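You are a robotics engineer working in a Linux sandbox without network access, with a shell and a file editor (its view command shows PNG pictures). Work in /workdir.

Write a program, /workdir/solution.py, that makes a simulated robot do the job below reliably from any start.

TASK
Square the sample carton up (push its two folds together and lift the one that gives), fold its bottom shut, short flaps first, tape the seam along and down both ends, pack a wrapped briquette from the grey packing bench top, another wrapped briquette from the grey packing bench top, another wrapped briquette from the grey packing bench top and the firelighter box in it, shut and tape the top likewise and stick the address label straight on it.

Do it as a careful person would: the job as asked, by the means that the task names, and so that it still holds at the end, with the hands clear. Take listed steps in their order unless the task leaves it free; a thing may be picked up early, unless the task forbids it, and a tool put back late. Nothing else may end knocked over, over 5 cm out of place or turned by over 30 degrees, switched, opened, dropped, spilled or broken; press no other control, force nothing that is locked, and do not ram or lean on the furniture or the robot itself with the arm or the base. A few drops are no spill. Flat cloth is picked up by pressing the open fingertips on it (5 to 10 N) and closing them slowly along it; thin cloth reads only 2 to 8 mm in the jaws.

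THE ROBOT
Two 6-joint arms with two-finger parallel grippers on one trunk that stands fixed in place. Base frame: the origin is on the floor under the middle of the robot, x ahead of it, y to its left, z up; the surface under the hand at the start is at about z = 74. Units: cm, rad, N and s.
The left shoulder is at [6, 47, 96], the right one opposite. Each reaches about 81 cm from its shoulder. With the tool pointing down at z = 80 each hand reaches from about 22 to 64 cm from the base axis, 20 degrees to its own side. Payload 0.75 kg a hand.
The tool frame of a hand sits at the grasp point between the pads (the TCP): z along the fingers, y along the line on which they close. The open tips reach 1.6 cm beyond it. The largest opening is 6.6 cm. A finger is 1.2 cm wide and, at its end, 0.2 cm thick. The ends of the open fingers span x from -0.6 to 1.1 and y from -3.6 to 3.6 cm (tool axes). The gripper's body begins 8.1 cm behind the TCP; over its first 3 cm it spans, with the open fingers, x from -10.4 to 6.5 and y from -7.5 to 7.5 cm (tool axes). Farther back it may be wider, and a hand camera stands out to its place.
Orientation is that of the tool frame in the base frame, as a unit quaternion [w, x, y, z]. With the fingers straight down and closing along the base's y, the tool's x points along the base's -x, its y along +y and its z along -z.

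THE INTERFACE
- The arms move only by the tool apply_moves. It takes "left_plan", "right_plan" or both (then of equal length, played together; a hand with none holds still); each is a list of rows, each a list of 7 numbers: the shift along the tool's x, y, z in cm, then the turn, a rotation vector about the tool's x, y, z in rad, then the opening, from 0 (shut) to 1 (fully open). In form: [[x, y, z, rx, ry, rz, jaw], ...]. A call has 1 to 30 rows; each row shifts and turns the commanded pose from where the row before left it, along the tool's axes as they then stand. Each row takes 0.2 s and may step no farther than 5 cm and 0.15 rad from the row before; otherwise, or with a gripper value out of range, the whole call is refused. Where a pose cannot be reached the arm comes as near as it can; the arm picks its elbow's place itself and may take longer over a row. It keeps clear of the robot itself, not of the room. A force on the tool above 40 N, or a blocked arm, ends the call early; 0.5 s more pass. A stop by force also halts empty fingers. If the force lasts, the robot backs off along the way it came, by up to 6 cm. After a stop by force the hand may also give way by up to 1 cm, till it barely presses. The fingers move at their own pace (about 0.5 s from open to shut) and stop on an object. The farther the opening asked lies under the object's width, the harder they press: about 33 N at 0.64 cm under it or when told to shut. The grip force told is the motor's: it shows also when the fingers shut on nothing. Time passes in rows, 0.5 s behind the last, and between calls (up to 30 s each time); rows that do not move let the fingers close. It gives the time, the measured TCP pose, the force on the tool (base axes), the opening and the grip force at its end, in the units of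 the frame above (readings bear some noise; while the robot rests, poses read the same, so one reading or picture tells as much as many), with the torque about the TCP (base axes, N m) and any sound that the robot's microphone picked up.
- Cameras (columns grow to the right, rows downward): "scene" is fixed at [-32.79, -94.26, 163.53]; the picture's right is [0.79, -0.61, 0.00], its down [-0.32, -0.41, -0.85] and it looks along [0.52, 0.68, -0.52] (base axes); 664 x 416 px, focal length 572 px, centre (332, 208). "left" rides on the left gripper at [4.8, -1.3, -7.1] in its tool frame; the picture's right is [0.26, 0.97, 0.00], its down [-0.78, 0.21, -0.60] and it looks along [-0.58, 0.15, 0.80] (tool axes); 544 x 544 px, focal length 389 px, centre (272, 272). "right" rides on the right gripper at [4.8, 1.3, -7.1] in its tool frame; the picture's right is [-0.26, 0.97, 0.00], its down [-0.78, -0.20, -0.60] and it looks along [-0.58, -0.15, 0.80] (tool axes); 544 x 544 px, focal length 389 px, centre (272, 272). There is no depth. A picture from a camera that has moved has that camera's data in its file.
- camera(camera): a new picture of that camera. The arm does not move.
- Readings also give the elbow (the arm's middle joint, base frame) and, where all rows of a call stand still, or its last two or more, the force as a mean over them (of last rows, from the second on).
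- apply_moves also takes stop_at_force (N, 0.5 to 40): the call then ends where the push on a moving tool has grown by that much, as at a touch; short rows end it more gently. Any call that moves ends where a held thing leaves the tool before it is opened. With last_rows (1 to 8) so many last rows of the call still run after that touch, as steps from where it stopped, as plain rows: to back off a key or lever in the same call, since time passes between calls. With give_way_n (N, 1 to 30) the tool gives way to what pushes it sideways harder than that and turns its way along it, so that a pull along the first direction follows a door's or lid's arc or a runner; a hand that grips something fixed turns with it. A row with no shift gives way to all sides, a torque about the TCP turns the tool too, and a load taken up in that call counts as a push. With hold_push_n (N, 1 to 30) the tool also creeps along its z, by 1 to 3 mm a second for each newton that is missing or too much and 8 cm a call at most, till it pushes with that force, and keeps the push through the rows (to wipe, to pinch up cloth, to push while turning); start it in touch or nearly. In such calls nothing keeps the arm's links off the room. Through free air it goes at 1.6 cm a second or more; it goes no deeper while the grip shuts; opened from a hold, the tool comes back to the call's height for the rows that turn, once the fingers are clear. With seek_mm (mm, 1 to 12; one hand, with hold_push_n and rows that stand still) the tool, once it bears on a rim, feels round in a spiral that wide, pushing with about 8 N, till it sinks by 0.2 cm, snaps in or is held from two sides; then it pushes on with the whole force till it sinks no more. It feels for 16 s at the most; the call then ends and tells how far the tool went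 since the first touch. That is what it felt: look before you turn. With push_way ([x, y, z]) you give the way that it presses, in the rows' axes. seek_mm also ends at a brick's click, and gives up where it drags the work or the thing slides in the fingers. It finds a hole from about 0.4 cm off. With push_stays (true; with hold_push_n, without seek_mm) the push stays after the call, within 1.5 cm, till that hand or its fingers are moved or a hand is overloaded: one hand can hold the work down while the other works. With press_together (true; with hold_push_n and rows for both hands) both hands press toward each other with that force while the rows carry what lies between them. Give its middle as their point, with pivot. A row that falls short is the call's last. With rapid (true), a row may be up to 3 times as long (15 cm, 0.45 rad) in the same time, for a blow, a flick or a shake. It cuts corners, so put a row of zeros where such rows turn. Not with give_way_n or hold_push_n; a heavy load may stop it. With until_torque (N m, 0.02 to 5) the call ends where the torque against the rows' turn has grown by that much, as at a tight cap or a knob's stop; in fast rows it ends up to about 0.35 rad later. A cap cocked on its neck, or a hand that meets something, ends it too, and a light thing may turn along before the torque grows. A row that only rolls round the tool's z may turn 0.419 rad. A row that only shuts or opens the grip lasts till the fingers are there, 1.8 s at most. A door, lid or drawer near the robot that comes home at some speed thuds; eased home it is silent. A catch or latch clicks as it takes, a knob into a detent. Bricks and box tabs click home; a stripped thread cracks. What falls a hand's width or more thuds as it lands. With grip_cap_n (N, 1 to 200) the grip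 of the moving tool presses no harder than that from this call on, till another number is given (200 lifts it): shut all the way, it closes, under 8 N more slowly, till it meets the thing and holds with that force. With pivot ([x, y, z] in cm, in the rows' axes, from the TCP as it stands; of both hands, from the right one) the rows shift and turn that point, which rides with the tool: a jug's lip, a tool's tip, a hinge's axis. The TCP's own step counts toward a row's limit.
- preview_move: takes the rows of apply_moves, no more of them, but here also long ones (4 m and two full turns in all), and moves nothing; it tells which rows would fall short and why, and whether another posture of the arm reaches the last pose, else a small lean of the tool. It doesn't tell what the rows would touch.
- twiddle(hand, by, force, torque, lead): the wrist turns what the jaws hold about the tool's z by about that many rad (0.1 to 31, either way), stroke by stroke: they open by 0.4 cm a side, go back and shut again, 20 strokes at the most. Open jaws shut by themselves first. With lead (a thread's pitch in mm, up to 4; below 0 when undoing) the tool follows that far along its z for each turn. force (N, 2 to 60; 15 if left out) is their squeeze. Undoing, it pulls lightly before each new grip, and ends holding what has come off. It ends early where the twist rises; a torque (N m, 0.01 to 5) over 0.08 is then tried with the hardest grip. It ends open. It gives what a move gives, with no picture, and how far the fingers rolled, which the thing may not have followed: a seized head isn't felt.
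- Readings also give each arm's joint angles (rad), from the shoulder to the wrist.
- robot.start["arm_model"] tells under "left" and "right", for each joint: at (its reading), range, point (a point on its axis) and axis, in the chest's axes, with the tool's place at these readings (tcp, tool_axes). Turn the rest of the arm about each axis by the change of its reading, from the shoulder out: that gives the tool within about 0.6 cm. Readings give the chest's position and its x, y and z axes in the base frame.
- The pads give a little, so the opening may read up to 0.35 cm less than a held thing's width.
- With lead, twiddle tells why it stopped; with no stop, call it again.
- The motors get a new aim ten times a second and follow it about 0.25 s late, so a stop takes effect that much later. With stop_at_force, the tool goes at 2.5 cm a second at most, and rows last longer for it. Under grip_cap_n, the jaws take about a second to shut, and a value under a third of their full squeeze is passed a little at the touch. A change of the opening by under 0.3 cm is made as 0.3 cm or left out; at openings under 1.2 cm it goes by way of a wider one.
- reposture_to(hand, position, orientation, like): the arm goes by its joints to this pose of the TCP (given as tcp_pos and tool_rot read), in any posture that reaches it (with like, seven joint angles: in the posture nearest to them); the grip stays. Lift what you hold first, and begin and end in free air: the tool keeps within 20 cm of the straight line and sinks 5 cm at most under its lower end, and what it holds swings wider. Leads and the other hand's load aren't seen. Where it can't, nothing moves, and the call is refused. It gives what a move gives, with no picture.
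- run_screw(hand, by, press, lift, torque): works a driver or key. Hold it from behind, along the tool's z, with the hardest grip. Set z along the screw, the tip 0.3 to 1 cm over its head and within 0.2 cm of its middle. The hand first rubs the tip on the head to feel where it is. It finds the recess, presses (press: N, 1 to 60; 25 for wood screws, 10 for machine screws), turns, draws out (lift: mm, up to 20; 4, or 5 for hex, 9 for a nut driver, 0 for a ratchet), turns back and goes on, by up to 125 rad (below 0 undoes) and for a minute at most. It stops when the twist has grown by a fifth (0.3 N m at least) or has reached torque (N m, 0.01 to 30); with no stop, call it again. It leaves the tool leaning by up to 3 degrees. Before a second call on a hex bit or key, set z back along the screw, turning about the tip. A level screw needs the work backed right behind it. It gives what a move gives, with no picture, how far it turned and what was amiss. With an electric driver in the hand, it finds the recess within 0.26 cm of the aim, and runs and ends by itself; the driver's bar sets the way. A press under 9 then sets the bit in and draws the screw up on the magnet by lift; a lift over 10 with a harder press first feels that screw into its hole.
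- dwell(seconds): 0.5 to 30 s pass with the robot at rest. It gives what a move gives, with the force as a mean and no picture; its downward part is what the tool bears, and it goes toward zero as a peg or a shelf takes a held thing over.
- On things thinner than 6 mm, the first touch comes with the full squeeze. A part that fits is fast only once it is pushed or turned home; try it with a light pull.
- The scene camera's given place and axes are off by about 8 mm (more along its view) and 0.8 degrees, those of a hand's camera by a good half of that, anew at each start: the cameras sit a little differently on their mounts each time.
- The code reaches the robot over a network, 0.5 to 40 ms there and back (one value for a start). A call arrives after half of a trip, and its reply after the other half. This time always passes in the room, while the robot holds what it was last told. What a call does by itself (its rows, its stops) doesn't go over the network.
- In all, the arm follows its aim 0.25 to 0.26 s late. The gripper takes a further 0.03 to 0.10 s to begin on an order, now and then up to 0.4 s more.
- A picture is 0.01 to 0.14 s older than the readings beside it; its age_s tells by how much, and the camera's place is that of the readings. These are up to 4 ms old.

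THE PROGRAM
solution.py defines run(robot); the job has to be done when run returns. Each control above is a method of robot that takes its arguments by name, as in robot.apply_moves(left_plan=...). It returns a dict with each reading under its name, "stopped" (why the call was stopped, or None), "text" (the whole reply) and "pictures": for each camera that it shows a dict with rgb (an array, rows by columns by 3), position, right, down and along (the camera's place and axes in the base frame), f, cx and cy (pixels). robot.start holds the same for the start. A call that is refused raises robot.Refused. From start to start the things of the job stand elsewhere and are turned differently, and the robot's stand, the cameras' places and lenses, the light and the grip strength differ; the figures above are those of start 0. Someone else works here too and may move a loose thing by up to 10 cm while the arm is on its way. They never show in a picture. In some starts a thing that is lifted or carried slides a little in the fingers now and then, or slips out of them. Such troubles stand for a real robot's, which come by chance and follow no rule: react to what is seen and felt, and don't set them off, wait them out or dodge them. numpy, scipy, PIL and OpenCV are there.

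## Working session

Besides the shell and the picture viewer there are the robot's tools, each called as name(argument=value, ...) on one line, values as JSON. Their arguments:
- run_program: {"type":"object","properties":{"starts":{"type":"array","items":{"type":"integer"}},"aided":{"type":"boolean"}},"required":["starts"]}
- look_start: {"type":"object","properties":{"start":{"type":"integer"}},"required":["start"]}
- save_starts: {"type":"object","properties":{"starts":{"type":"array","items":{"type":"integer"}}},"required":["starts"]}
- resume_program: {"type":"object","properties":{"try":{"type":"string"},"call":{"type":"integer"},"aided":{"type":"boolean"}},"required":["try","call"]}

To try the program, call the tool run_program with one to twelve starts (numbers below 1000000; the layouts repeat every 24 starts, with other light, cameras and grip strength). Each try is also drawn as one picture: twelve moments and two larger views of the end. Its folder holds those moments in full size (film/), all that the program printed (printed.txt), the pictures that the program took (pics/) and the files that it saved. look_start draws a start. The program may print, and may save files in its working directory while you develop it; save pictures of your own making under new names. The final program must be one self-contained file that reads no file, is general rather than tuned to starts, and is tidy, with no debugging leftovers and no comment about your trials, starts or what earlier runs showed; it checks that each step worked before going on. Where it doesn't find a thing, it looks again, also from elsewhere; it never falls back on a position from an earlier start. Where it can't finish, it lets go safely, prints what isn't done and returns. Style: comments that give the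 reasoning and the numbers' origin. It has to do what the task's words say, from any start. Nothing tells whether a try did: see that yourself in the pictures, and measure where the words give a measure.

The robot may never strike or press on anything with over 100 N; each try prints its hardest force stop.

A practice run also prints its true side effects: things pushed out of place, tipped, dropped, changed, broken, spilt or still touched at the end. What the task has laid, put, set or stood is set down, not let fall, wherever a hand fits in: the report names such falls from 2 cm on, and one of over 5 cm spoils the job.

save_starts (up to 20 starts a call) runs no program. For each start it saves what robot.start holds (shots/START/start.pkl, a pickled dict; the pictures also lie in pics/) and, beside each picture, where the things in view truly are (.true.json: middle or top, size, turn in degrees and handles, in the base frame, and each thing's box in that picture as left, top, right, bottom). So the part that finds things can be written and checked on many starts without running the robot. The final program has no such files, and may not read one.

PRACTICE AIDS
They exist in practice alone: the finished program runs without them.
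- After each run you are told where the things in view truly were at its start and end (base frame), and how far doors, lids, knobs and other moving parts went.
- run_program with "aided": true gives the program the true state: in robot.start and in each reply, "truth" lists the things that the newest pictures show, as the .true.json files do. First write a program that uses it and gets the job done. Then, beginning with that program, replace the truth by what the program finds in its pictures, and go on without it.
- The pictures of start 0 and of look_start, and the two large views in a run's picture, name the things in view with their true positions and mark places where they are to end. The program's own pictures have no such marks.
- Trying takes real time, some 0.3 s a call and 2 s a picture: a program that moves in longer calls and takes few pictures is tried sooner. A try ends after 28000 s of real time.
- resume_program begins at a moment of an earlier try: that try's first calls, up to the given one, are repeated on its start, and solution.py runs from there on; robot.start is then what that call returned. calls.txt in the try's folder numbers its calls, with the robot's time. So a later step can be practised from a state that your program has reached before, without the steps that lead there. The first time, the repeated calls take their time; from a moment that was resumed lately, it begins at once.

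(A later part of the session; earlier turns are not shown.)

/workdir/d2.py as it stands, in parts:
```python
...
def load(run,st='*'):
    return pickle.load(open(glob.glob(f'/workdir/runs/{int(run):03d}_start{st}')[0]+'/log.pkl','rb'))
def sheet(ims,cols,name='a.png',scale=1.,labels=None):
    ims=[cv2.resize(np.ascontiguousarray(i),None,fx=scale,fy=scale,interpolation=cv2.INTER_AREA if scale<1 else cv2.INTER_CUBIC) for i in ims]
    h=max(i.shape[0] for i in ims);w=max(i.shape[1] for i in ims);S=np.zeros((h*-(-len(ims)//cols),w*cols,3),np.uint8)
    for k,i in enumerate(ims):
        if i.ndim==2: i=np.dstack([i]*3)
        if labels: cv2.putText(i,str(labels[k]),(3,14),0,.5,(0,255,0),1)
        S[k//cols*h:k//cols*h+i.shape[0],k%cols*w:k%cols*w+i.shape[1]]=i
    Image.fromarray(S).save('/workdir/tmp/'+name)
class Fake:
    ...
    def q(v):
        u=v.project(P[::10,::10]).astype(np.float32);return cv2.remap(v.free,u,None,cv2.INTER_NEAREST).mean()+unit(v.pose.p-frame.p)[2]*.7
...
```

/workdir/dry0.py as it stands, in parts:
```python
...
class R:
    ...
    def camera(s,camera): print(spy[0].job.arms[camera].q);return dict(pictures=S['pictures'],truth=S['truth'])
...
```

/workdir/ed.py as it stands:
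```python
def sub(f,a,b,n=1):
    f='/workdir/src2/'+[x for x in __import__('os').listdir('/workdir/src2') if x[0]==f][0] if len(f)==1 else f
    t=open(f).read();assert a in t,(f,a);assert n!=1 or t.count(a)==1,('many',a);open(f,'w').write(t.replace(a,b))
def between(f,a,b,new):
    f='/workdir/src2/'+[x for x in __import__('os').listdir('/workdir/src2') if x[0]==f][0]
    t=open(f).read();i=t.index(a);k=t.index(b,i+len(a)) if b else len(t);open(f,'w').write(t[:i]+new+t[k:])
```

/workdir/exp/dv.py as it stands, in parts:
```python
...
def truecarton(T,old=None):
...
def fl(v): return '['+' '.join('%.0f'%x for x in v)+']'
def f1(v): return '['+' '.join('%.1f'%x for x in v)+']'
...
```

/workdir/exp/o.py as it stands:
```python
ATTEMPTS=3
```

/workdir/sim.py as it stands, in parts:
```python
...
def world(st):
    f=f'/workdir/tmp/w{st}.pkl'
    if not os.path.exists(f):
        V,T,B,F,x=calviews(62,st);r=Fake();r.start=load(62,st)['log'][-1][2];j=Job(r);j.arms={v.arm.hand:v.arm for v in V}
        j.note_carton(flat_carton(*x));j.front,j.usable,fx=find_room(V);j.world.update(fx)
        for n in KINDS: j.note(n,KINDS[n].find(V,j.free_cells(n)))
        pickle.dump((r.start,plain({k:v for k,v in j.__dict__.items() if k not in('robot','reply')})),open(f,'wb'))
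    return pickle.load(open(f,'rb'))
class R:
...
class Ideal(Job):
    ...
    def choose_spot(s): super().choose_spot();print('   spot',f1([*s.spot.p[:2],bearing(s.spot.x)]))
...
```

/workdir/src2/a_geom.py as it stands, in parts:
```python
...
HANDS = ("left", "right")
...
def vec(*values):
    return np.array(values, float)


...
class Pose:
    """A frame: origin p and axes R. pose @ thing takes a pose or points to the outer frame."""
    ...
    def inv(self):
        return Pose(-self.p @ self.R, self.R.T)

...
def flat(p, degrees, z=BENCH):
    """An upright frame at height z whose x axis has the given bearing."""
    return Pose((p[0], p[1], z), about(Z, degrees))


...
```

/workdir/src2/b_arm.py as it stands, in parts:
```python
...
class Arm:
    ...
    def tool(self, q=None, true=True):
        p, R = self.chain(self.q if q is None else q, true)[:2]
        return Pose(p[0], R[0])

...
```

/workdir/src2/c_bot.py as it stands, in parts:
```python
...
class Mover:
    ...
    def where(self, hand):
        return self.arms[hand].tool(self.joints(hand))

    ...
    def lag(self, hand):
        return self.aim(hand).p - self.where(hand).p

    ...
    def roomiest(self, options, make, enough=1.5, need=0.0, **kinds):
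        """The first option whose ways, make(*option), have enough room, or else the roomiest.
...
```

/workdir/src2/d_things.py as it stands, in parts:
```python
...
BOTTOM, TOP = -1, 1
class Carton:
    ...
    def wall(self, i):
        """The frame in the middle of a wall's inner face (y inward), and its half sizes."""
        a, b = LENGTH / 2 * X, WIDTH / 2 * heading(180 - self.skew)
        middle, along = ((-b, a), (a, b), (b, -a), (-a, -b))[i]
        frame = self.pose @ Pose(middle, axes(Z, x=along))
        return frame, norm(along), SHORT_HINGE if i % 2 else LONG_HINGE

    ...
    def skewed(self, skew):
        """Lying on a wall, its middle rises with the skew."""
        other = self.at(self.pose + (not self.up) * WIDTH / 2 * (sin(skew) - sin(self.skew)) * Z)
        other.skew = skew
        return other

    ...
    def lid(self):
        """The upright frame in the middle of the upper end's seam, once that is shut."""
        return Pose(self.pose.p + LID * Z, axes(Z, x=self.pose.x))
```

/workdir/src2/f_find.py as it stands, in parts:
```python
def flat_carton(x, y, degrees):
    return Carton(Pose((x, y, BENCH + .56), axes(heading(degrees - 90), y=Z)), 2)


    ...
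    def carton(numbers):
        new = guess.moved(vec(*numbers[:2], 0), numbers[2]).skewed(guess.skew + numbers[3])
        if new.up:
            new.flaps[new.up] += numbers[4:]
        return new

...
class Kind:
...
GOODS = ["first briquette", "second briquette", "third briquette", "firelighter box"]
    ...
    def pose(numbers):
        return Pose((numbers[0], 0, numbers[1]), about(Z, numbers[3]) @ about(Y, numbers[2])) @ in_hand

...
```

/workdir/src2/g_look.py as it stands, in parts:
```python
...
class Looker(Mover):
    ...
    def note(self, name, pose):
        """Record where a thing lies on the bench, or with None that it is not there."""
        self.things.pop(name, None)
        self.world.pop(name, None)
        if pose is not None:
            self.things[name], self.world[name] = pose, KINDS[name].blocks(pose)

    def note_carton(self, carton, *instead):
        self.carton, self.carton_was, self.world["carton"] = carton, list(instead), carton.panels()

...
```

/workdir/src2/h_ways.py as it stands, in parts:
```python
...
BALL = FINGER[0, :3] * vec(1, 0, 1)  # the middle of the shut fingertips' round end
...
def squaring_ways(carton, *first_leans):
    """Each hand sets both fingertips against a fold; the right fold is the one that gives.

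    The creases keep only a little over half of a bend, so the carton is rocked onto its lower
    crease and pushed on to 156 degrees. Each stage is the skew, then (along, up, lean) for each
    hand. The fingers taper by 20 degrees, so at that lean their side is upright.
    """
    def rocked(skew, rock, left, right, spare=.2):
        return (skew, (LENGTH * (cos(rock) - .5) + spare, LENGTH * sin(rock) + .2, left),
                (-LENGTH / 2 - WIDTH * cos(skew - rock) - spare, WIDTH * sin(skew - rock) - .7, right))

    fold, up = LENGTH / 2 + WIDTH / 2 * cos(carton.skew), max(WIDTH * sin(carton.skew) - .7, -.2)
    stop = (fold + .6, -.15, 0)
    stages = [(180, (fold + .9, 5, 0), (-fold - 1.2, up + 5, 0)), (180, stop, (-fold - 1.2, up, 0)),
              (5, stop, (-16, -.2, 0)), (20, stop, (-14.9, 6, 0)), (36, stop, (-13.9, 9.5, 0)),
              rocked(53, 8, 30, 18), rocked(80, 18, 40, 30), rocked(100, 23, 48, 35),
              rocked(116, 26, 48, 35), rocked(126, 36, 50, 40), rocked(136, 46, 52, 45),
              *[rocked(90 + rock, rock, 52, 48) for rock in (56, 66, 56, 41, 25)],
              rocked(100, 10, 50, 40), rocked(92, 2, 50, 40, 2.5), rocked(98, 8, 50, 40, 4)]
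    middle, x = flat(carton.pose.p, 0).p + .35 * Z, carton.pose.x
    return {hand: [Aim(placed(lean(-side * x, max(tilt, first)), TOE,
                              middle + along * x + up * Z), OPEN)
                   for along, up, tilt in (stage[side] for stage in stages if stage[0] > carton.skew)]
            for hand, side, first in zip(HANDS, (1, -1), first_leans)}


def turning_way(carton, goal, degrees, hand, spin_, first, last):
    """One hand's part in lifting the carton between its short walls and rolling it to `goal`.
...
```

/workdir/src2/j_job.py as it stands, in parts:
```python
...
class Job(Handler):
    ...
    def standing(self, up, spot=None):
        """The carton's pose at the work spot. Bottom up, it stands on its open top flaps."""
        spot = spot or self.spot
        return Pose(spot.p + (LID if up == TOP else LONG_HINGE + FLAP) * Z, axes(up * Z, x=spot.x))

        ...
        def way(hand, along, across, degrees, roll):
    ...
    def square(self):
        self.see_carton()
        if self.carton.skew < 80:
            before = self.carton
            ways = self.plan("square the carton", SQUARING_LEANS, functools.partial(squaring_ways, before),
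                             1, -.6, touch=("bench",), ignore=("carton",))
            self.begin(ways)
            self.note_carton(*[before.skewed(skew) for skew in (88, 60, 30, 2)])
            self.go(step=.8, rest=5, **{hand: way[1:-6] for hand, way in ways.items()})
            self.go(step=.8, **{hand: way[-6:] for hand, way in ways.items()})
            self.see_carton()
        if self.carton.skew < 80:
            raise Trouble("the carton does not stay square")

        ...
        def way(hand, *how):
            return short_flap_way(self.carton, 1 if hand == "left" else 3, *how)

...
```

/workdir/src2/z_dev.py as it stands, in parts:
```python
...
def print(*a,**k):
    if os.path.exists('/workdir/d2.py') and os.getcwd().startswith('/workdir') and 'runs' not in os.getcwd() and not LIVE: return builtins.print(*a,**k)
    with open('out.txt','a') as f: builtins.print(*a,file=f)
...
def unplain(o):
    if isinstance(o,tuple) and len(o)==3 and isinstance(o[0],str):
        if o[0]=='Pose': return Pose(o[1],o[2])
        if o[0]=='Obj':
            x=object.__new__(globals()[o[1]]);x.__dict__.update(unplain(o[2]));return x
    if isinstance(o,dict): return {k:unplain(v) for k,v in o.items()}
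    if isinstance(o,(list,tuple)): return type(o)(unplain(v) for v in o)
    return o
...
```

```bash
cd /workdir; cat lg.py | head -20; ./py lg.py 78:84 134-137 lr; ./py lg.py 78:72 152-155 lr; ./py lg.py 78:81 328-331 lr; for d in runs/07[78]_start*; do echo ${d#runs/} $(sed -n '/== 2 /,/== 3 /p' $d/out.txt | grep "carton \[" | awk '{print $3,$4,$5,$6}' | head -2) "->" $(sed -n '/== 3 /,/== 4 /p' $d/out.txt | grep "carton \[" | awk '{print $3,$4,$5,$6}' | sed -n 2p); done
```

```text
exec(open('/workdir/d2.py').read())
a=sys.argv[1].split(':');L=load(a[0],a[1] if len(a)>1 else '*');lo,hi=map(int,sys.argv[2].split('-'));hs=sys.argv[3] if len(sys.argv)>3 else 'lr'
for n,name,r in L['log']:
    if lo<=n<=hi:
        S=unplain(L['states'][n]);F=S['carton'].lid if len(sys.argv)<5 else Pose();o=f'#{n} {name[:3]}'
        for h in HANDS:
            if h[0] in hs:
                A=S['arms'][h];m=A.tool(np.delete(r[h+'_joint angles'],2));c=A.tool()
                o+=f" | {h[0]} {f1(F.inv()@(c@BALL))} d{f1((m@BALL-c@BALL)@F.R)} P{fl(A.push[:3]@F.R)} F{fl(np.array(r[h+'_ft_force'])@F.R)} g{r[h+'_finger_gap']:.1f}"
        print(o,r.get('heard',''),(r['stopped'] or '')[:80])
#134 app | l [16.1 0.0 -11.1] d[2.4 0.4 -0.3] P[0 0 0] F[11 -2 -5] g6.6 | r [-18.1 0.0 -2.7] d[-0.5 0.0 -0.8] P[0 0 0] F[-2 -0 1] g6.6  
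#135 app | l [6.2 0.0 2.1] d[0.4 -0.1 -0.2] P[0 0 0] F[2 -3 -2] g6.6 | r [-11.9 0.0 1.6] d[-0.1 0.0 -0.8] P[0 0 0] F[4 0 -1] g6.6  
#136 app | l [-1.2 0.0 7.5] d[3.4 -0.9 0.2] P[0 0 0] F[15 1 7] g6.6 | r [-11.9 0.0 1.5] d[-1.2 0.0 -2.2] P[0 0 0] F[-13 -1 -9] g6.6  
#137 app | l [12.0 0.0 -9.3] d[0.1 -0.2 0.1] P[0 0 0] F[-1 4 2] g6.6 | r [-12.3 0.0 1.6] d[0.0 0.1 -0.4] P[0 0 0] F[6 0 -2] g6.6  
#152 app | l [16.1 0.0 -11.1] d[0.5 0.2 0.0] P[0 0 0] F[5 -2 -5] g6.6 | r [-18.2 0.0 -2.9] d[-0.7 -0.7 -0.8] P[0 0 0] F[3 -3 0] g6.5  
#153 app | l [6.2 0.0 2.0] d[0.2 0.2 0.1] P[0 0 0] F[1 -1 -4] g6.6 | r [-11.9 -0.0 1.5] d[-0.1 -0.4 0.6] P[0 0 0] F[4 -3 4] g6.6  
#154 app | l [-1.2 0.0 7.4] d[2.2 -1.4 0.8] P[0 0 0] F[17 -0 8] g6.5 | r [-11.9 0.0 1.5] d[-2.2 -3.1 -1.1] P[0 0 0] F[-17 -1 -7] g6.6  
#155 app | l [12.0 0.0 -9.3] d[0.1 -0.0 0.1] P[0 0 0] F[-1 3 1] g6.6 | r [-12.3 0.0 1.6] d[0.3 0.0 0.5] P[0 0 0] F[5 -2 1] g6.5  
#328 app | l [16.1 0.0 -11.1] d[0.6 0.0 -0.1] P[0 0 0] F[5 -3 -4] g6.6 | r [-18.2 -0.0 -3.0] d[-0.4 -0.3 -0.9] P[0 0 0] F[2 -2 -2] g6.6  
#329 app | l [6.2 -0.0 2.0] d[0.2 -0.1 -0.1] P[0 0 0] F[4 -4 -2] g6.6 | r [-11.9 0.0 1.6] d[0.1 -0.3 0.6] P[0 0 0] F[6 -2 4] g6.6  
#330 app | l [-1.2 0.0 7.4] d[3.6 -1.1 0.0] P[0 0 0] F[27 0 9] g6.6 | r [-11.9 -0.0 1.5] d[-1.4 -2.4 -0.7] P[0 0 0] F[-30 0 2] g6.6  
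#331 app | l [12.0 0.0 -9.3] d[0.1 -0.0 -0.1] P[0 0 0] F[-0 2 2] g6.6 | r [-12.3 -0.0 1.6] d[0.2 -0.0 0.8] P[0 0 0] F[7 -2 3] g6.6  
077_start53 [35.5 20.1 79.9] 2 [36.5 19.4 82.1] 88 -> [35.6 21.1 70.7] 93
077_start56 [38.3 19.8 74.6] 2 [38.9 19.9 76.8] 88 -> [36.7 20.2 63.5] 93
077_start58 [34.5 13.9 80.9] 2 [34.7 13.4 81.1] 2 -> [35.8 19.1 66.7] 95
077_start59 [35.3 23.8 80.1] 2 [35.4 23.3 79.9] 88 -> [33.8 23.2 70.8] 92
077_start60 [37.6 22.2 66.5] 2 [37.9 23.2 67.2] 2 -> [33.7 21.1 69.8] 95
077_start61 [34.6 19.2 89.8] 2 [35.4 19.2 90.5] 88 -> [37.1 20.0 65.9] 90
077_start64 [37.7 25.6 78.4] 2 [38.7 25.0 78.1] 88 -> [33.9 23.0 70.9] 95
077_start65 ->
077_start67 [34.9 14.7 70.5] 2 [35.6 13.7 72.2] 88 -> [35.9 19.0 69.1] 90
077_start69 [37.4 28.1 82.4] 2 [37.5 27.3 82.2] 88 -> [34.6 23.1 66.7] 97
077_start70 [34.8 30.0 73.7] 2 [35.7 29.3 75.0] 88 -> [33.7 25.3 70.3] 97
077_start71 [33.5 24.0 90.6] 2 [34.2 22.7 90.7] 88 -> [33.4 23.2 70.7] 91
078_start72 [33.4 28.3 87.5] 2 [34.8 26.1 90.0] 77 ->
078_start74 [36.5 16.5 66.6] 2 [35.5 16.5 66.1] 87 -> [37.3 20.1 66.3] 87
078_start78 [34.8 11.6 82.2] 2 [36.2 10.5 84.3] 87 -> [34.8 18.1 72.0] 86
078_start79 [34.3 28.0 89.5] 2 [35.2 28.1 90.3] 88 -> [35.5 22.3 63.6] 96
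078_start81 [32.3 31.7 80.3] 2 [32.4 29.8 80.3] 74 -> [34.6 26.0 73.6] 84
078_start84 [36.5 22.3 66.7] 2 [36.4 21.7 66.8] 88 -> [35.8 20.0 51.8] 87
078_start86 [33.5 19.9 90.4] 2 [33.6 19.3 89.5] 88 -> [36.7 20.2 64.0] 95
078_start87 [34.6 27.8 80.0] 2 [34.5 27.3 79.6] 88 -> [34.8 24.1 71.8] 92
078_start89 [35.6 21.6 80.2] 2 [35.6 21.2 80.1] 88 -> [37.0 20.2 65.8] 89
078_start90 [35.0 13.9 81.1] 2 [35.7 13.2 83.9] 88 -> [36.8 20.1 65.2] 88
078_start93 [35.5 27.6 86.2] 2 [36.6 27.1 86.5] 88 -> [34.5 20.9 68.3] 98
078_start94 [34.8 29.9 73.4] 2 [35.7 29.1 74.6] 88 -> [34.7 24.0 69.9] 97
```

```bash
cd /workdir; cat > exp/sqtrace.py <<'EOF'
class Job(Job):
    def go(s,step=2.,turn=.1,rest=0,**w):
        if s.k in TR2 and len(w)==2 and isinstance(w['left'],list) and len(w['left'])>4:
            F=Pose(s.carton.pose.p*vec(1,1,0)+74*Z,s.carton.lid.R)
            for a,b in zip(w['left'],w['right']):
                super().go(step,turn,0,left=[a],right=[b]);r=s.robot;r.camera(camera='scene');o=f'#{r.n}'
                try:
                    C=truecarton(r.fresh,s.carton);G=C.pose
                    o+=' C'+f1(F.inv()@G.p)+' x'+f1(10*G.x@F.R)+' z'+f1(10*G.z@F.R)+' sk%.0f'%C.skew
                    for h,i in zip(HANDS,(1,3)):
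                        o+=f' | {h[0]}'+f1(C.wall(i)[0].inv()@(s.where(h)@BALL))+'d'+f1(-s.lag(h)@F.R)+fl(np.array(s.reply[h+'_ft_force'])@F.R)
                except Exception as e: o+=repr(e)
                print(o)
        else: super().go(step,turn,rest,**w)
EOF
(echo "ATTEMPTS=1;UPTO=3;TR2=(2,)"; cat exp/sqtrace.py) > exp/o.py; ./m 78:72 143
```

```text
(no output)
```

resume_program(try="078_start72", call=143, aided=true)

```text
start 72: the program ran to its end; ended at 361 s after 54 calls; force stops 0; side effects: none; picture: runs/079_start72/film.png
truly, at the start (base frame, cm): sample carton middle [37.6, 44.9, 74.2], turned -61.0 degrees; wrapped briquette middle [32.6, -2.4, 75.9], turned -4.0 degrees; sample carton inside top [33.7, 42.7, 81.8], turned -61.0 degrees; wrapped briquette middle [33.3, 13.9, 75.9], turned -12.0 degrees; wrapped briquette middle [37.5, 5.4, 75.9], turned -2.0 degrees; firelighter box middle [48.7, -9.0, 75.5], turned 163.0 degrees; address label middle [54.8, 13.0, 81.5], turned -128.0 degrees; sample carton left bottom flap middle [28.5, 43.8, 74.8], turned to 0.0 degrees (shut 90.0, open 0.0); sample carton left wall middle [35.9, 47.9, 74.8], turned to 2.0 degrees (shut 90.0, open 0.0); sample carton right bottom flap middle [39.2, 24.6, 74.4], turned to -0.0 degrees (shut 90.0, open 0.0); sample carton front bottom flap middle [29.9, 40.6, 74.2], turned to 0.0 degrees (shut 90.0, open 0.0); sample carton back bottom flap middle [37.1, 27.4, 75.1], turned to 0.0 degrees (shut 90.0, open 0.0); sample carton left top flap middle [43.4, 52.1, 74.8], turned to 0.0 degrees (shut 90.0, open 0.0); label feeder middle [56.8, 11.4, 77.7], turned -128.0 degrees; sample carton front top flap middle [45.4, 49.2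, 74.2], turned to 0.0 degrees (shut 90.0, open 0.0); sample carton back wall middle [44.9, 31.8, 75.1], turned to 178.0 degrees (shut 90.0, open 0.0)
truly, at the end (base frame, cm): sample carton middle [35.2, 28.7, 74.2], turned -91.0 degrees; wrapped briquette middle [35.2, -9.7, 75.9], turned 0.0 degrees; wrapped briquette middle [41.0, -17.3, 75.9], turned 179.0 degrees; wrapped briquette middle [32.6, -2.4, 75.9], turned -4.0 degrees; firelighter box middle [48.7, -9.0, 75.5], turned 163.0 degrees; address label middle [54.8, 13.0, 81.5], turned -128.0 degrees; sample carton back wall middle [35.2, 28.5, 89.5], turned to 90.7 degrees (shut 90.0, open 0.0); sample carton back bottom flap middle [26.4, 28.7, 89.5], turned to 0.5 degrees (shut 90.0, open 0.0); sample carton back top flap middle [44.1, 28.4, 89.5], turned to 0.0 degrees (shut 90.0, open 0.0); sample carton left wall middle [35.5, 39.8, 81.9], turned to 89.3 degrees (shut 90.0, open 0.0); sample carton left bottom flap middle [27.0, 40.0, 81.9], turned to 0.0 degrees (shut 90.0, open 0.0); sample carton left top flap middle [44.0, 39.6, 81.9], turned to 0.2 degrees (shut 90.0, open 0.0); sample carton right wall middle [35.0, 17.4, 81.9], turned to 89.3 degrees (shut 90.0, open 0.0); sample carton right bottom flap middle [26.5, 17.6, 81.8], turned to 0.4 degrees (shut 90.0, open 0.0); sample carton right top flap middle [43.5, 17.3, 81.8], turned to 0.0 degrees (shut 90.0, open 0.0); sample carton front bottom flap middle [26.4, 28.9, 74.2], turned to 1.1 degrees (shut 90.0, open 0.0)
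truly, parts that move: sample carton left bottom flap turns from 90 (shut) to 0 (open) degrees: 0 at the start, 0 to 0 on the way, 0 at the end; sample carton left wall turns from 90 (shut) to 0 (open) degrees: 2 at the start, 2 to 135 on the way, 89.3 at the end; sample carton right bottom flap turns from 90 (shut) to 0 (open) degrees: -0 at the start, -0.2 to 0.9 on the way, 0.4 at the end; sample carton front bottom flap turns from 90 (shut) to 0 (open) degrees: 0 at the start, 0 to 2.6 on the way, 1.1 at the end; sample carton back bottom flap turns from 90 (shut) to 0 (open) degrees: 0 at the start, 0 to 0.6 on the way, 0.5 at the end; sample carton left top flap turns from 90 (shut) to 0 (open) degrees: 0 at the start, 0 to 0.4 on the way, 0.2 at the end; sample carton front top flap turns from 90 (shut) to 0 (open) degrees: 0 at the start, 0 to 0.1 on the way, 0.1 at the end; sample carton back wall turns from 90 (shut) to 0 (open) degrees: 178 at the start, 45 to 178 on the way, 90.7 at the end
```

```bash
cd /workdir; cat $(ls -d runs/*|tail -1)/out.txt | cut -c1-200
```

```text
== 2 square the carton @143 t=298.7
  #149 carton [33.4 28.3 87.5] 2 [0 0 0 0] sh 0.84 err [-0.7 -0.1 -0.1 0.3] true 2 [nan nan 0 0]
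#153 C[0.1 -0.6 0.6] x[10.0 -0.0 0.0] z[-0.0 -10.0 0.0] sk2 | l[-8.7 -0.3 -0.8]d[0.1 0.1 0.2][3 2 11] | r[-9.6 -0.4 -0.6]d[-0.1 0.0 0.2][-3 2 2]
#155 C[1.5 -1.0 0.7] x[10.0 0.2 0.1] z[0.2 -10.0 0.0] sk2 | l[-8.0 -0.2 -0.7]d[0.7 0.0 0.3][7 -0 12] | r[-8.2 -0.2 0.2]d[-1.0 -1.6 0.3][-18 3 7]
#157 C[1.8 -1.2 2.8] x[10.0 0.2 -0.4] z[0.2 -10.0 0.0] sk12 | l[-7.9 -0.2 -0.8]d[0.7 0.1 0.3][6 0 8] | r[-8.3 -0.2 0.3]d[-1.6 -1.9 -1.5][-9 -1 -2]
#159 C[2.6 -0.9 4.8] x[10.0 0.1 -0.3] z[0.1 -10.0 -0.1] sk30 | l[-7.9 -0.5 -0.8]d[0.7 0.1 0.3][5 1 13] | r[-8.2 -0.4 0.3]d[-0.9 -1.4 -0.8][-8 1 -0]
#161 C[-5.3 -0.5 6.7] x[9.9 -0.1 1.3] z[-0.1 -10.0 -0.0] sk43 | l[-7.9 -0.3 -0.8]d[0.5 0.2 0.0][4 -3 -3] | r[-8.1 -0.5 0.0]d[-0.5 -0.4 -0.8][3 -4 -2]
#163 C[-4.0 -0.7 10.4] x[9.5 -0.0 3.1] z[-0.1 -10.0 0.0] sk75 | l[-7.9 -0.4 -0.8]d[0.3 0.0 0.2][1 1 -3] | r[-7.9 -0.7 0.2]d[-0.4 -0.7 0.2][-7 3 1]
#165 C[-2.4 -0.6 12.1] x[9.1 -0.1 4.1] z[-0.1 -10.0 0.0] sk98 | l[-7.8 -0.5 -0.7]d[0.2 -0.0 0.2][2 2 0] | r[-7.7 -0.8 0.0]d[-0.2 -0.6 0.4][-7 3 0]
#167 C[-1.0 -0.7 12.9] x[8.9 -0.1 4.6] z[-0.1 -10.0 -0.0] sk114 | l[-7.8 -0.6 -0.8]d[0.2 -0.1 0.1][2 -2 -4] | r[-7.6 -0.9 -0.0]d[-0.2 -0.5 0.6][-9 3 2]
#169 C[-1.9 -0.7 14.5] x[7.9 -0.1 6.1] z[-0.1 -10.0 0.0] sk124 | l[-7.8 -0.6 -0.7]d[0.1 0.0 0.0][2 -3 -3] | r[-7.6 -0.9 -0.0]d[-0.0 -0.5 0.7][5 -4 3]
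#171 C[-3.2 -0.6 15.9] x[6.7 -0.0 7.4] z[-0.0 -10.0 0.0] sk135 | l[-7.8 -0.7 -0.7]d[0.1 0.1 0.0][-0 -0 -3] | r[-7.4 -1.0 -0.1]d[-0.1 -0.5 0.5][4 -3 4]
#173 C[-4.3 -1.5 16.8] x[5.3 0.1 8.4] z[0.2 -10.0 0.0] sk135 | l[-7.8 -0.6 -0.8]d[1.7 -0.6 -0.0][13 -0 -2] | r[-7.7 -0.9 -0.1]d[-0.8 -1.6 0.3][-10 -1 5]
#175 C[-6.1 -2.8 17.4] x[3.3 0.5 9.4] z[0.7 -10.0 0.2] sk135 | l[-7.9 -0.5 -0.8]d[2.4 -1.4 0.4][18 -0 7] | r[-7.9 -1.0 -0.1]d[-2.1 -3.3 -0.8][-17 -0 -7]
#177 C[-4.9 -2.3 17.4] x[4.3 0.5 9.0] z[0.2 -10.0 0.5] sk135 | l[-8.0 -0.6 -0.8]d[0.9 -1.1 1.3][11 -4 20] | r[-7.6 -1.1 -0.0]d[-1.3 -2.5 -0.4][-4 -2 -1]
#179 C[-2.1 -1.5 15.6] x[7.2 0.8 6.9] z[0.5 -10.0 0.6] sk126 | l[-8.1 -0.4 -0.7]d[0.8 -0.3 0.5][8 -2 9] | r[-7.3 -1.3 -1.0]d[-0.4 -1.0 0.4][-2 -0 3]
#181 C[-0.7 -1.2 13.0] x[8.9 0.7 4.5] z[0.5 -10.0 0.6] sk115 | l[-8.2 -0.5 -0.8]d[0.1 -0.0 0.1][0 1 0] | r[-7.1 -1.3 -1.1]d[-0.2 -0.5 0.6][1 -0 -0]
#183 C[0.1 -1.2 10.3] x[9.8 0.4 2.0] z[0.4 -10.0 0.4] sk101 | l[-8.1 -0.5 -0.9]d[-0.0 -0.1 0.2][-1 1 1] | r[-7.2 -1.3 -1.1]d[-0.2 -0.3 0.5][-7 4 1]
#185 C[0.4 -1.8 7.9] x[10.0 0.2 0.0] z[0.2 -10.0 0.0] sk89 | l[-6.5 -2.7 -1.6]d[-0.0 0.0 0.2][-1 1 1] | r[-6.1 -3.5 -2.3]d[-0.0 0.1 -0.8][7 -3 -2]
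#187 C[0.4 -1.8 7.9] x[10.0 0.2 0.0] z[0.2 -10.0 0.0] sk89 | l[-4.4 -4.0 -1.5]d[-0.1 0.0 0.1][-0 -0 -2] | r[-6.2 -5.0 -2.2]d[-0.0 0.0 -0.7][7 -3 -0]
  #193 carton [34.6 28.4 88.7] 89 [0 0 0 0] sh 0.72 err [-0.7 -0.2 -0.0 -0.1] true 89 [0 0 0 0]
#194 reposture left [ 0.    0.01  0.    0.01 -0.   -0.    0.  ]
#195 reposture right [ 0.    0.02  0.    0.01 -0.01 -0.    0.  ]
END 197 360.7
```

```bash
cd /workdir; cat > tmp/e1.py <<'EOF'
exec(open('/workdir/ed.py').read())
sub('h','''              rocked(116, 26, 48, 35), rocked(126, 36, 50, 40), rocked(136, 46, 52, 45),
              *[rocked(90 + rock, rock, 52, 48) for rock in (56, 66, 56, 41, 25)],
''','''              rocked(116, 26, 48, 35), rocked(126, 36, 50, 40),
              *[rocked(90 + rock, rock, 52, 45) for rock in (44, 51, 41, 25)],
''')
sub('h','''    middle, x = flat(carton.pose.p, 0).p + .35 * Z, carton.pose.x
''','''    stages = [stage for stage in stages if stage[0] > 1.3 * carton.skew]
    if carton.skew > 40:  # half open already: it has to be squeezed before it can be rocked
        stages.insert(2, rocked(carton.skew + 12, 0, 30, 18))
    middle, x = flat(carton.pose.p, 0).p + .35 * Z, carton.pose.x
''')
sub('h','for stage in stages if stage[0] > carton.skew)]','for stage in stages)]')
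sub('h','crease and pushed on to 156 degrees.','crease and pushed on to its stop at 135 degrees.')
sub('j','rest=5, **{hand: way[1:-6]','rest=15, **{hand: way[1:-5]')
sub('j','way[-6:] for','way[-5:] for')
EOF
python3 tmp/e1.py; ./py lg.py 78:84 153-157 lr;./py lg.py 78:84 174-177 lr; (echo "ATTEMPTS=1;UPTO=4;TR2=(3,);Job.loud=2"; cat exp/sqtrace.py; echo "    def fold_short(s,end): s.stand(end)") > exp/o.py; ./m 78:84 144
```

```text
#153 app | l [14.5 -0.0 -5.4] d[0.2 -0.0 0.1] P[0 0 0] F[1 -0 1] g6.6 | r [-20.2 -4.4 11.4] d[0.0 -0.0 -0.1] P[0 0 0] F[2 -1 1] g6.6  
#154 app | l [14.5 -0.0 -5.4] d[0.2 -0.0 0.0] P[0 0 0] F[1 -0 1] g6.6 | r [-14.5 0.0 -5.3] d[-0.1 0.0 0.2] P[0 0 0] F[1 2 2] g6.6  
#155 app | l [11.9 0.6 -3.1] d[-1.4 0.1 0.2] P[-10 -0 -0] F[5 1 2] g6.6 | r [-11.8 0.4 -3.1] d[0.2 0.2 1.0] P[10 0 0] F[-2 0 4] g6.6  
#156 app | l [14.3 0.5 -5.2] d[0.0 -0.1 0.2] P[0 0 0] F[-2 2 3] g6.6 | r [-14.4 0.4 -5.2] d[-0.1 0.1 -0.3] P[0 0 0] F[3 -1 -4] g6.6  
#157 app | l [14.3 0.5 -5.2] d[0.1 -0.1 0.2] P[0 0 0] F[-2 3 3] g6.6 | r [-20.3 -4.5 11.7] d[-0.1 -0.0 -0.2] P[0 0 0] F[0 0 -2] g6.6  
#174 app | l [14.5 0.0 -5.4] d[-0.1 0.0 0.0] P[0 0 0] F[-1 1 2] g6.6 | r [-14.5 -0.0 -5.3] d[-0.1 -0.1 0.2] P[0 0 0] F[0 0 1] g6.6  
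#175 app | l [11.8 0.5 -4.4] d[-1.5 -0.0 0.2] P[-10 0 -0] F[2 3 2] g6.6 | r [-11.8 0.5 -4.4] d[0.4 0.0 1.0] P[10 -0 0] F[-6 -0 4] g6.6  
#176 app | l [14.3 0.5 -5.2] d[0.0 -0.0 0.1] P[0 0 0] F[-1 2 2] g6.6 | r [-14.3 0.5 -5.2] d[-0.1 0.1 -0.2] P[0 0 0] F[4 1 -4] g6.6  
#177 app | l [14.3 0.5 -5.2] d[0.1 -0.1 0.1] P[0 0 0] F[-2 2 1] g6.6 | r [-20.3 -4.5 11.7] d[0.2 -0.0 -0.2] P[0 0 0] F[1 -0 -2] g6.6  
```

resume_program(try="078_start84", call=144, aided=true)

```text
start 84: the program ran to its end; ended at 329 s after 42 calls; force stops 0; side effects: none; picture: runs/080_start84/film.png
truly, at the start (base frame, cm): wrapped briquette middle [28.6, -13.0, 75.9], turned -9.0 degrees; sample carton inside top [38.0, 28.6, 81.8], turned -127.0 degrees; wrapped briquette middle [25.6, -3.2, 75.9], turned 18.0 degrees; wrapped briquette middle [29.3, -25.1, 75.9], turned -16.0 degrees; firelighter box middle [49.8, -21.2, 75.5], turned -63.0 degrees; address label middle [42.5, -7.9, 81.5], turned -74.0 degrees; sample carton back wall middle [32.6, 13.9, 75.1], turned to 178.0 degrees (shut 90.0, open 0.0); sample carton back top flap middle [39.7, 8.6, 75.1], turned to 0.0 degrees (shut 90.0, open 0.0); sample carton right wall middle [30.5, 11.1, 74.4], turned to 2.0 degrees (shut 90.0, open 0.0); sample carton back bottom flap middle [25.5, 19.2, 75.1], turned to 0.0 degrees (shut 90.0, open 0.0); sample carton left wall middle [43.7, 28.7, 74.8], turned to 2.0 degrees (shut 90.0, open 0.0); sample carton front top flap middle [48.7, 20.6, 74.2], turned to 0.0 degrees (shut 90.0, open 0.0); sample carton right top flap middle [37.3, 6.0, 74.4], turned to -0.0 degrees (shut 90.0, open 0.0); sample carton left top flap middle [50.5, 23.6, 74.8], turned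 to 0.0 degrees (shut 90.0, open 0.0); sample carton front bottom flap middle [34.5, 31.2, 74.2], turned to 0.0 degrees (shut 90.0, open 0.0); sample carton left bottom flap middle [36.9, 33.8, 74.8], turned to 0.0 degrees (shut 90.0, open 0.0)
truly, at the end (base frame, cm): sample carton middle [35.7, 20.7, 74.2], turned -123.0 degrees; wrapped briquette middle [39.6, -22.6, 75.9], turned -61.0 degrees; wrapped briquette middle [28.6, -13.0, 75.9], turned -9.0 degrees; wrapped briquette middle [29.3, -25.1, 75.9], turned -16.0 degrees; firelighter box middle [49.8, -21.2, 75.5], turned -63.0 degrees; address label middle [42.5, -7.9, 81.5], turned -74.0 degrees; sample carton back bottom flap middle [28.0, 25.1, 89.5], turned to 0.0 degrees (shut 90.0, open 0.0); sample carton right top flap middle [36.7, 6.5, 81.8], turned to -0.0 degrees (shut 90.0, open 0.0); sample carton back top flap middle [42.9, 15.5, 89.5], turned to 0.0 degrees (shut 90.0, open 0.0); sample carton left bottom flap middle [34.5, 34.5, 81.9], turned to 0.0 degrees (shut 90.0, open 0.0); sample carton back wall middle [35.4, 20.3, 89.5], turned to 92.1 degrees (shut 90.0, open 0.0); sample carton left wall middle [41.6, 29.9, 81.9], turned to 87.9 degrees (shut 90.0, open 0.0); sample carton right wall middle [29.6, 11.1, 81.9], turned to 87.9 degrees (shut 90.0, open 0.0); sample carton left top flap middle [48.8, 25.3, 81.9], turned to 0.0 degrees (shut 90.0, open 0.0); label feeder middle [45.0, -7.2, 77.7], turned -74.0 degrees; sample carton right bottom flap middle [22.4, 15.7, 81.8], turned to 0.1 degrees (shut 90.0, open 0.0)
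truly, parts that move: sample carton back wall turns from 90 (shut) to 0 (open) degrees: 178 at the start, 45 to 178 on the way, 92.1 at the end; sample carton back top flap turns from 90 (shut) to 0 (open) degrees: 0 at the start, 0 to 0 on the way, 0 at the end; sample carton right wall turns from 90 (shut) to 0 (open) degrees: 2 at the start, 2 to 135 on the way, 87.9 at the end; sample carton back bottom flap turns from 90 (shut) to 0 (open) degrees: 0 at the start, 0 to 0 on the way, 0 at the end; sample carton left wall turns from 90 (shut) to 0 (open) degrees: 2 at the start, 2 to 135 on the way, 87.9 at the end; sample carton front top flap turns from 90 (shut) to 0 (open) degrees: 0 at the start, 0 to 0.6 on the way, 0.6 at the end; sample carton right top flap turns from 90 (shut) to 0 (open) degrees: -0 at the start, -0 to -0 on the way, -0 at the end; sample carton left top flap turns from 90 (shut) to 0 (open) degrees: 0 at the start, 0 to 0 on the way, 0 at the end
```

```bash
cd /workdir; cat $(ls -d runs/*|tail -1)/out.txt | cut -c1-200
```

```text
== 3 fold the bottom's short flaps @144 t=290.6
  #150 carton [36.4 21.7 66.9] 88 [0 0 0 0] sh 0.85 err [-0.1 0.3 -0.1 0.3] true 88 [nan 0 0 -0]
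#151 reposture left [ 0.    0.01  0.    0.01 -0.   -0.    0.  ]
#152 reposture right [ 0.    0.02  0.    0.01 -0.    0.    0.  ]
   turn the carton over [(-90, 35, 5), (-90, 50, 20)] 1.9  l/27: r/27:
#156 C[1.0 1.1 7.9] x[10.0 0.1 0.0] z[0.1 -10.0 -0.0] sk87 | l[-0.6 -1.4 -0.2]d[0.1 0.0 -0.2][2 -2 -2] | r[-0.2 -0.8 -0.2]d[-0.1 0.0 0.2][-5 -1 1]
#158 C[1.1 1.1 7.9] x[10.0 0.1 0.0] z[0.1 -10.0 0.0] sk93 | l[-0.4 -1.3 -0.3]d[0.0 0.1 -0.2][13 -2 -2] | r[-0.3 -0.7 0.0]d[0.1 -0.0 0.4][-12 -0 1]
#160 C[0.8 1.2 8.7] x[10.0 0.1 0.7] z[0.1 -10.0 -0.0] sk105 | l[-0.4 -1.4 -0.4]d[-0.2 0.2 -0.3][9 -4 -3] | r[-0.9 -0.6 -0.1]d[0.1 0.1 -0.4][-5 0 -3]
#162 C[0.1 1.4 12.6] x[9.5 0.8 2.9] z[0.4 -9.9 1.4] sk118 | l[-3.5 -1.3 0.4]d[-1.8 0.0 0.1][0 3 2] | r[-3.1 -0.8 0.1]d[0.3 -0.1 0.2][5 -1 -2]
#164 C[-0.3 1.4 13.5] x[9.3 0.8 3.5] z[0.3 -9.9 1.7] sk116 | l[-2.8 -1.4 0.7]d[-1.7 0.0 0.2][-0 5 1] | r[-4.8 -0.7 0.7]d[0.3 -0.2 0.0][4 -1 -2]
#166 C[-0.5 1.3 15.1] x[9.4 0.2 3.5] z[0.4 -10.0 -0.6] sk116 | l[-2.9 -1.4 0.7]d[-1.7 0.0 0.1][2 4 2] | r[-5.0 -0.7 0.6]d[0.3 -0.4 0.4][-2 -2 -0]
#168 C[-0.6 1.0 15.2] x[9.0 -0.2 4.3] z[-0.7 -9.9 1.1] sk115 | l[-3.6 -1.3 -0.6]d[-1.7 -0.0 0.1][1 1 1] | r[-6.4 -0.7 1.6]d[0.2 -0.3 0.6][-2 0 0]
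#170 C[-0.8 1.1 14.7] x[8.9 -1.3 4.4] z[-1.0 -9.9 -0.9] sk115 | l[-3.7 -1.2 -0.8]d[-1.7 -0.0 0.1][3 0 0] | r[-6.6 -0.7 1.8]d[0.2 -0.2 0.5][-1 -0 0]
#172 C[-1.0 1.3 13.0] x[8.8 -1.6 4.6] z[-1.7 -9.9 -0.3] sk117 | l[-3.7 -1.2 -1.3]d[-1.8 0.2 0.0][3 -1 1] | r[-7.0 -0.6 2.7]d[0.2 -0.0 0.5][-2 -0 1]
#174 C[-0.6 1.3 12.1] x[9.0 -1.7 3.9] z[-1.9 -9.8 -0.0] sk113 | l[-3.7 -1.1 -1.3]d[-1.2 -0.0 0.2][4 3 4] | r[-5.8 -0.7 2.7]d[0.1 0.3 0.9][-8 2 3]
#176 C[-0.0 1.4 10.2] x[9.6 -1.6 2.2] z[-1.6 -9.9 -0.0] sk100 | l[0.1 -1.2 -0.9]d[0.2 -0.1 0.0][0 2 0] | r[-5.4 -0.6 2.6]d[0.1 0.3 0.6][-3 1 2]
#178 C[-0.1 1.5 7.9] x[9.9 -1.5 0.0] z[-1.5 -9.9 -0.0] sk88 | l[4.7 -3.6 -1.1]d[0.1 -0.1 0.1][-2 3 2] | r[-4.5 -2.8 3.3]d[0.0 -0.0 -0.4][3 -0 -3]
  #184 carton [35.5 20.8 57.9] 88 [0 0 0 0] sh 0.76 err [-0.1 0.3 -0.1 0.7] true 88 [1 0 0 -0]
  !! #184  < wrapped fold_short stand>
Trying to fold the bottom's short flaps: the carton does not stand where it was set.
#185 reposture left [ 0.    0.01  0.    0.01 -0.   -0.    0.  ]
#186 reposture right [ 0.    0.02  0.    0.01 -0.    0.    0.  ]
GAVE UP
```

```bash
cd /workdir; cat > tmp/t.py <<'EOF'
exec(open('/workdir/d2.py').read())
L=load(80);ims=[]
for p in L['pics']:
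    if p['cam']=='scene' and p['n'] in(156,158,160,162):
        ims.append(p['rgb'][110:250,170:380])
        S=unplain(L['states'][p['n']]);F=S['carton'].lid
        for h in HANDS:
            A=S['arms'][h];q=np.delete(p['read'][h+'_joint angles'],2);m=A.tool(q);print(p['n'],h,'y',(m.y@F.R).round(2),'z',(m.z@F.R).round(2),np.degrees(q-A.q).round(1),q.round(2),np.degrees(A.offset).round(1))
sheet(ims,2,scale=3)
EOF
./py tmp/t.py
```

```text
156 left y [ 0.01 -1.   -0.  ] z [-0.82 -0.01 -0.57] [-0.   0.5 -0.4 -0.2  0.3 -0.2] [-0.04  0.63  1.8   0.9   1.35 -2.5 ] [ 0.   0.   0.2 -2.5  0.8 -0.4]
156 right y [-0.02  1.    0.  ] z [ 0.64  0.01 -0.77] [-0.  -0.4  0.3  0.4  0.1 -0.5] [ 1.14  0.72  1.43  0.05  0.33 -0.08] [ 0.5 -0.1 -0.3  0.3 -1.6  0.3]
158 left y [ 0.02 -1.   -0.  ] z [-0.82 -0.01 -0.57] [-0.1  0.1  0.2  0.  -0.2 -0.2] [-0.04  0.63  1.81  0.9   1.34 -2.5 ] [ 0.   0.   0.2 -2.5  0.8 -0.4]
158 right y [-0.02  1.   -0.  ] z [ 0.65  0.01 -0.76] [-0.  -0.3 -0.2 -0.3  0.1  0.1] [ 1.14  0.72  1.42  0.04  0.33 -0.07] [ 0.5 -0.1 -0.3  0.3 -1.6  0.3]
160 left y [ 0.01 -1.   -0.01] z [-0.82 -0.01 -0.57] [ 0.2  0.3  0.4  0.1 -0.2 -0.2] [-0.04  0.59  1.82  0.9   1.37 -2.47] [ 0.   0.   0.2 -2.5  0.8 -0.4]
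160 right y [-0.02  1.   -0.  ] z [ 0.64  0.01 -0.77] [ 0.1  0.6 -0.3 -0.1 -0.3 -0.1] [ 1.14  0.71  1.41  0.04  0.36 -0.06] [ 0.5 -0.1 -0.3  0.3 -1.6  0.3]
162 left y [-0.03 -0.96 -0.26] z [-0.87  0.16 -0.47] [ 2.5  0.1  0.1  0.3  0.5 -0.1] [ 0.01  0.64  1.67  0.87  1.6  -2.17] [ 0.   0.   0.2 -2.5  0.8 -0.4]
162 right y [-0.01  0.97  0.26] z [ 0.71  0.19 -0.67] [-0.   0.2 -0.5  0.7 -0.3 -0.3] [ 1.05  0.64  1.48  0.85  0.37 -0.71] [ 0.5 -0.1 -0.3  0.3 -1.6  0.3]
```

View /workdir/tmp/a.png

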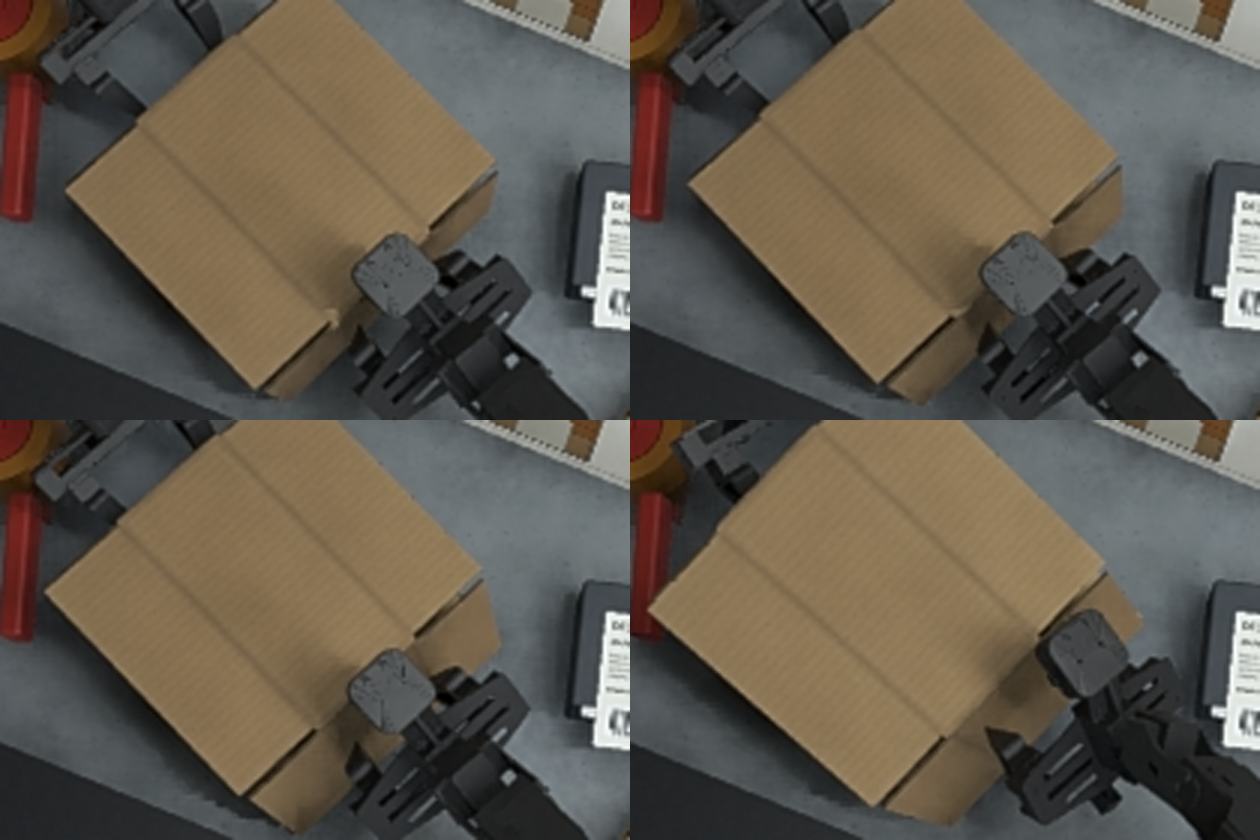

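```bash
cd /workdir; cat > tmp/t.py <<'EOF'
import sys;A=sys.argv[1:];sys.argv=sys.argv[:1]
exec(open('/workdir/sim.py').read())
Ideal.loud=0
for st,(x,y,d) in {60:(36.4,21.8,67),61:(35.4,19.2,90.5),24:(34.6,28.4,88.7),33:(32.4,30,80),30:(36,10.5,84),70:(35.7,29.3,75),26:(35.5,16.5,66),56:(38.9,20,77)}.items():
    r=R();r.start,S=world(int(st));j=Ideal(r);j.__dict__.update(unplain(S));Job.choose_spot(j)
    for n in GOODS: j.note(n,None)
    C=flat_carton(x,y,d).skewed(88);j.note_carton(C)
    for hand in HANDS:
        o=f'{st} {hand[0]}'
        for sp in (-150,-135,-120,-60,-45,-30):
            rm,b=j.roomiest(itertools.product((sp,),(35,20,50),(20,5,-20,35)),lambda *h:{hand:turning_way(C,j.standing(BOTTOM),90,hand,*h)},1.5,-9,ignore=('carton',))
            o+=f' | {sp} {rm:.1f} {b[1:] if b else ""}'
        print(o)
EOF
./py tmp/t.py
```

```text
60 l | -150 0.8 (50, 35) | -135 -9.0  | -120 -9.0  | -60 2.8 (35, 5) | -45 1.9 (35, 5) | -30 1.8 (35, -20)
60 r | -150 -1.6 (50, 5) | -135 -1.1 (35, 20) | -120 -0.5 (20, 20) | -60 0.9 (35, -20) | -45 0.6 (35, -20) | -30 0.8 (35, -20)
61 l | -150 1.4 (35, 35) | -135 -9.0  | -120 -2.8 (35, -20) | -60 2.5 (35, 5) | -45 2.4 (35, 5) | -30 1.0 (35, 5)
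61 r | -150 2.2 (35, 20) | -135 2.2 (35, 20) | -120 2.4 (35, 20) | -60 0.9 (50, -20) | -45 0.6 (50, -20) | -30 -1.4 (35, -20)
24 l | -150 -0.9 (35, 35) | -135 -9.0  | -120 -9.0  | -60 4.2 (35, 5) | -45 2.6 (35, 5) | -30 3.3 (35, -20)
24 r | -150 2.2 (20, 20) | -135 2.5 (20, 20) | -120 2.8 (20, 20) | -60 2.0 (35, 20) | -45 0.7 (20, 20) | -30 -0.7 (20, -20)
33 l | -150 2.2 (35, 35) | -135 -9.0  | -120 -9.0  | -60 2.8 (35, 5) | -45 2.4 (35, 5) | -30 2.7 (35, -20)
33 r | -150 -1.8 (50, 35) | -135 -0.3 (20, 20) | -120 0.3 (20, 20) | -60 1.8 (20, 5) | -45 1.4 (20, 5) | -30 0.6 (20, 5)
30 l | -150 2.2 (35, 20) | -135 0.5 (35, 5) | -120 -0.4 (35, -20) | -60 1.3 (35, -20) | -45 0.3 (35, -20) | -30 -0.5 (35, -20)
30 r | -150 2.2 (20, 20) | -135 2.6 (35, 20) | -120 2.8 (35, 20) | -60 2.2 (50, 20) | -45 0.4 (20, 20) | -30 0.1 (20, 5)
70 l | -150 1.6 (35, 35) | -135 -9.0  | -120 -9.0  | -60 2.8 (35, 5) | -45 2.4 (35, 5) | -30 3.3 (35, -20)
70 r | -150 -0.8 (50, 5) | -135 0.8 (35, 5) | -120 1.8 (20, 20) | -60 1.2 (50, -20) | -45 0.6 (20, -20) | -30 0.8 (20, -20)
26 l | -150 -0.7 (35, 35) | -135 -9.0  | -120 -9.0  | -60 3.0 (35, 5) | -45 2.6 (35, 5) | -30 3.3 (35, -20)
26 r | -150 -2.5 (35, 20) | -135 -2.3 (35, 20) | -120 -1.5 (20, 20) | -60 1.3 (35, 5) | -45 1.0 (35, 5) | -30 0.8 (20, -20)
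56 l | -150 1.2 (50, 35) | -135 -9.0  | -120 -9.0  | -60 2.4 (35, 5) | -45 2.4 (35, 5) | -30 1.0 (35, 5)
56 r | -150 2.2 (20, 20) | -135 2.0 (35, 5) | -120 1.7 (35, 5) | -60 0.9 (50, -20) | -45 -0.5 (50, 5) | -30 -0.8 (20, 5)
```

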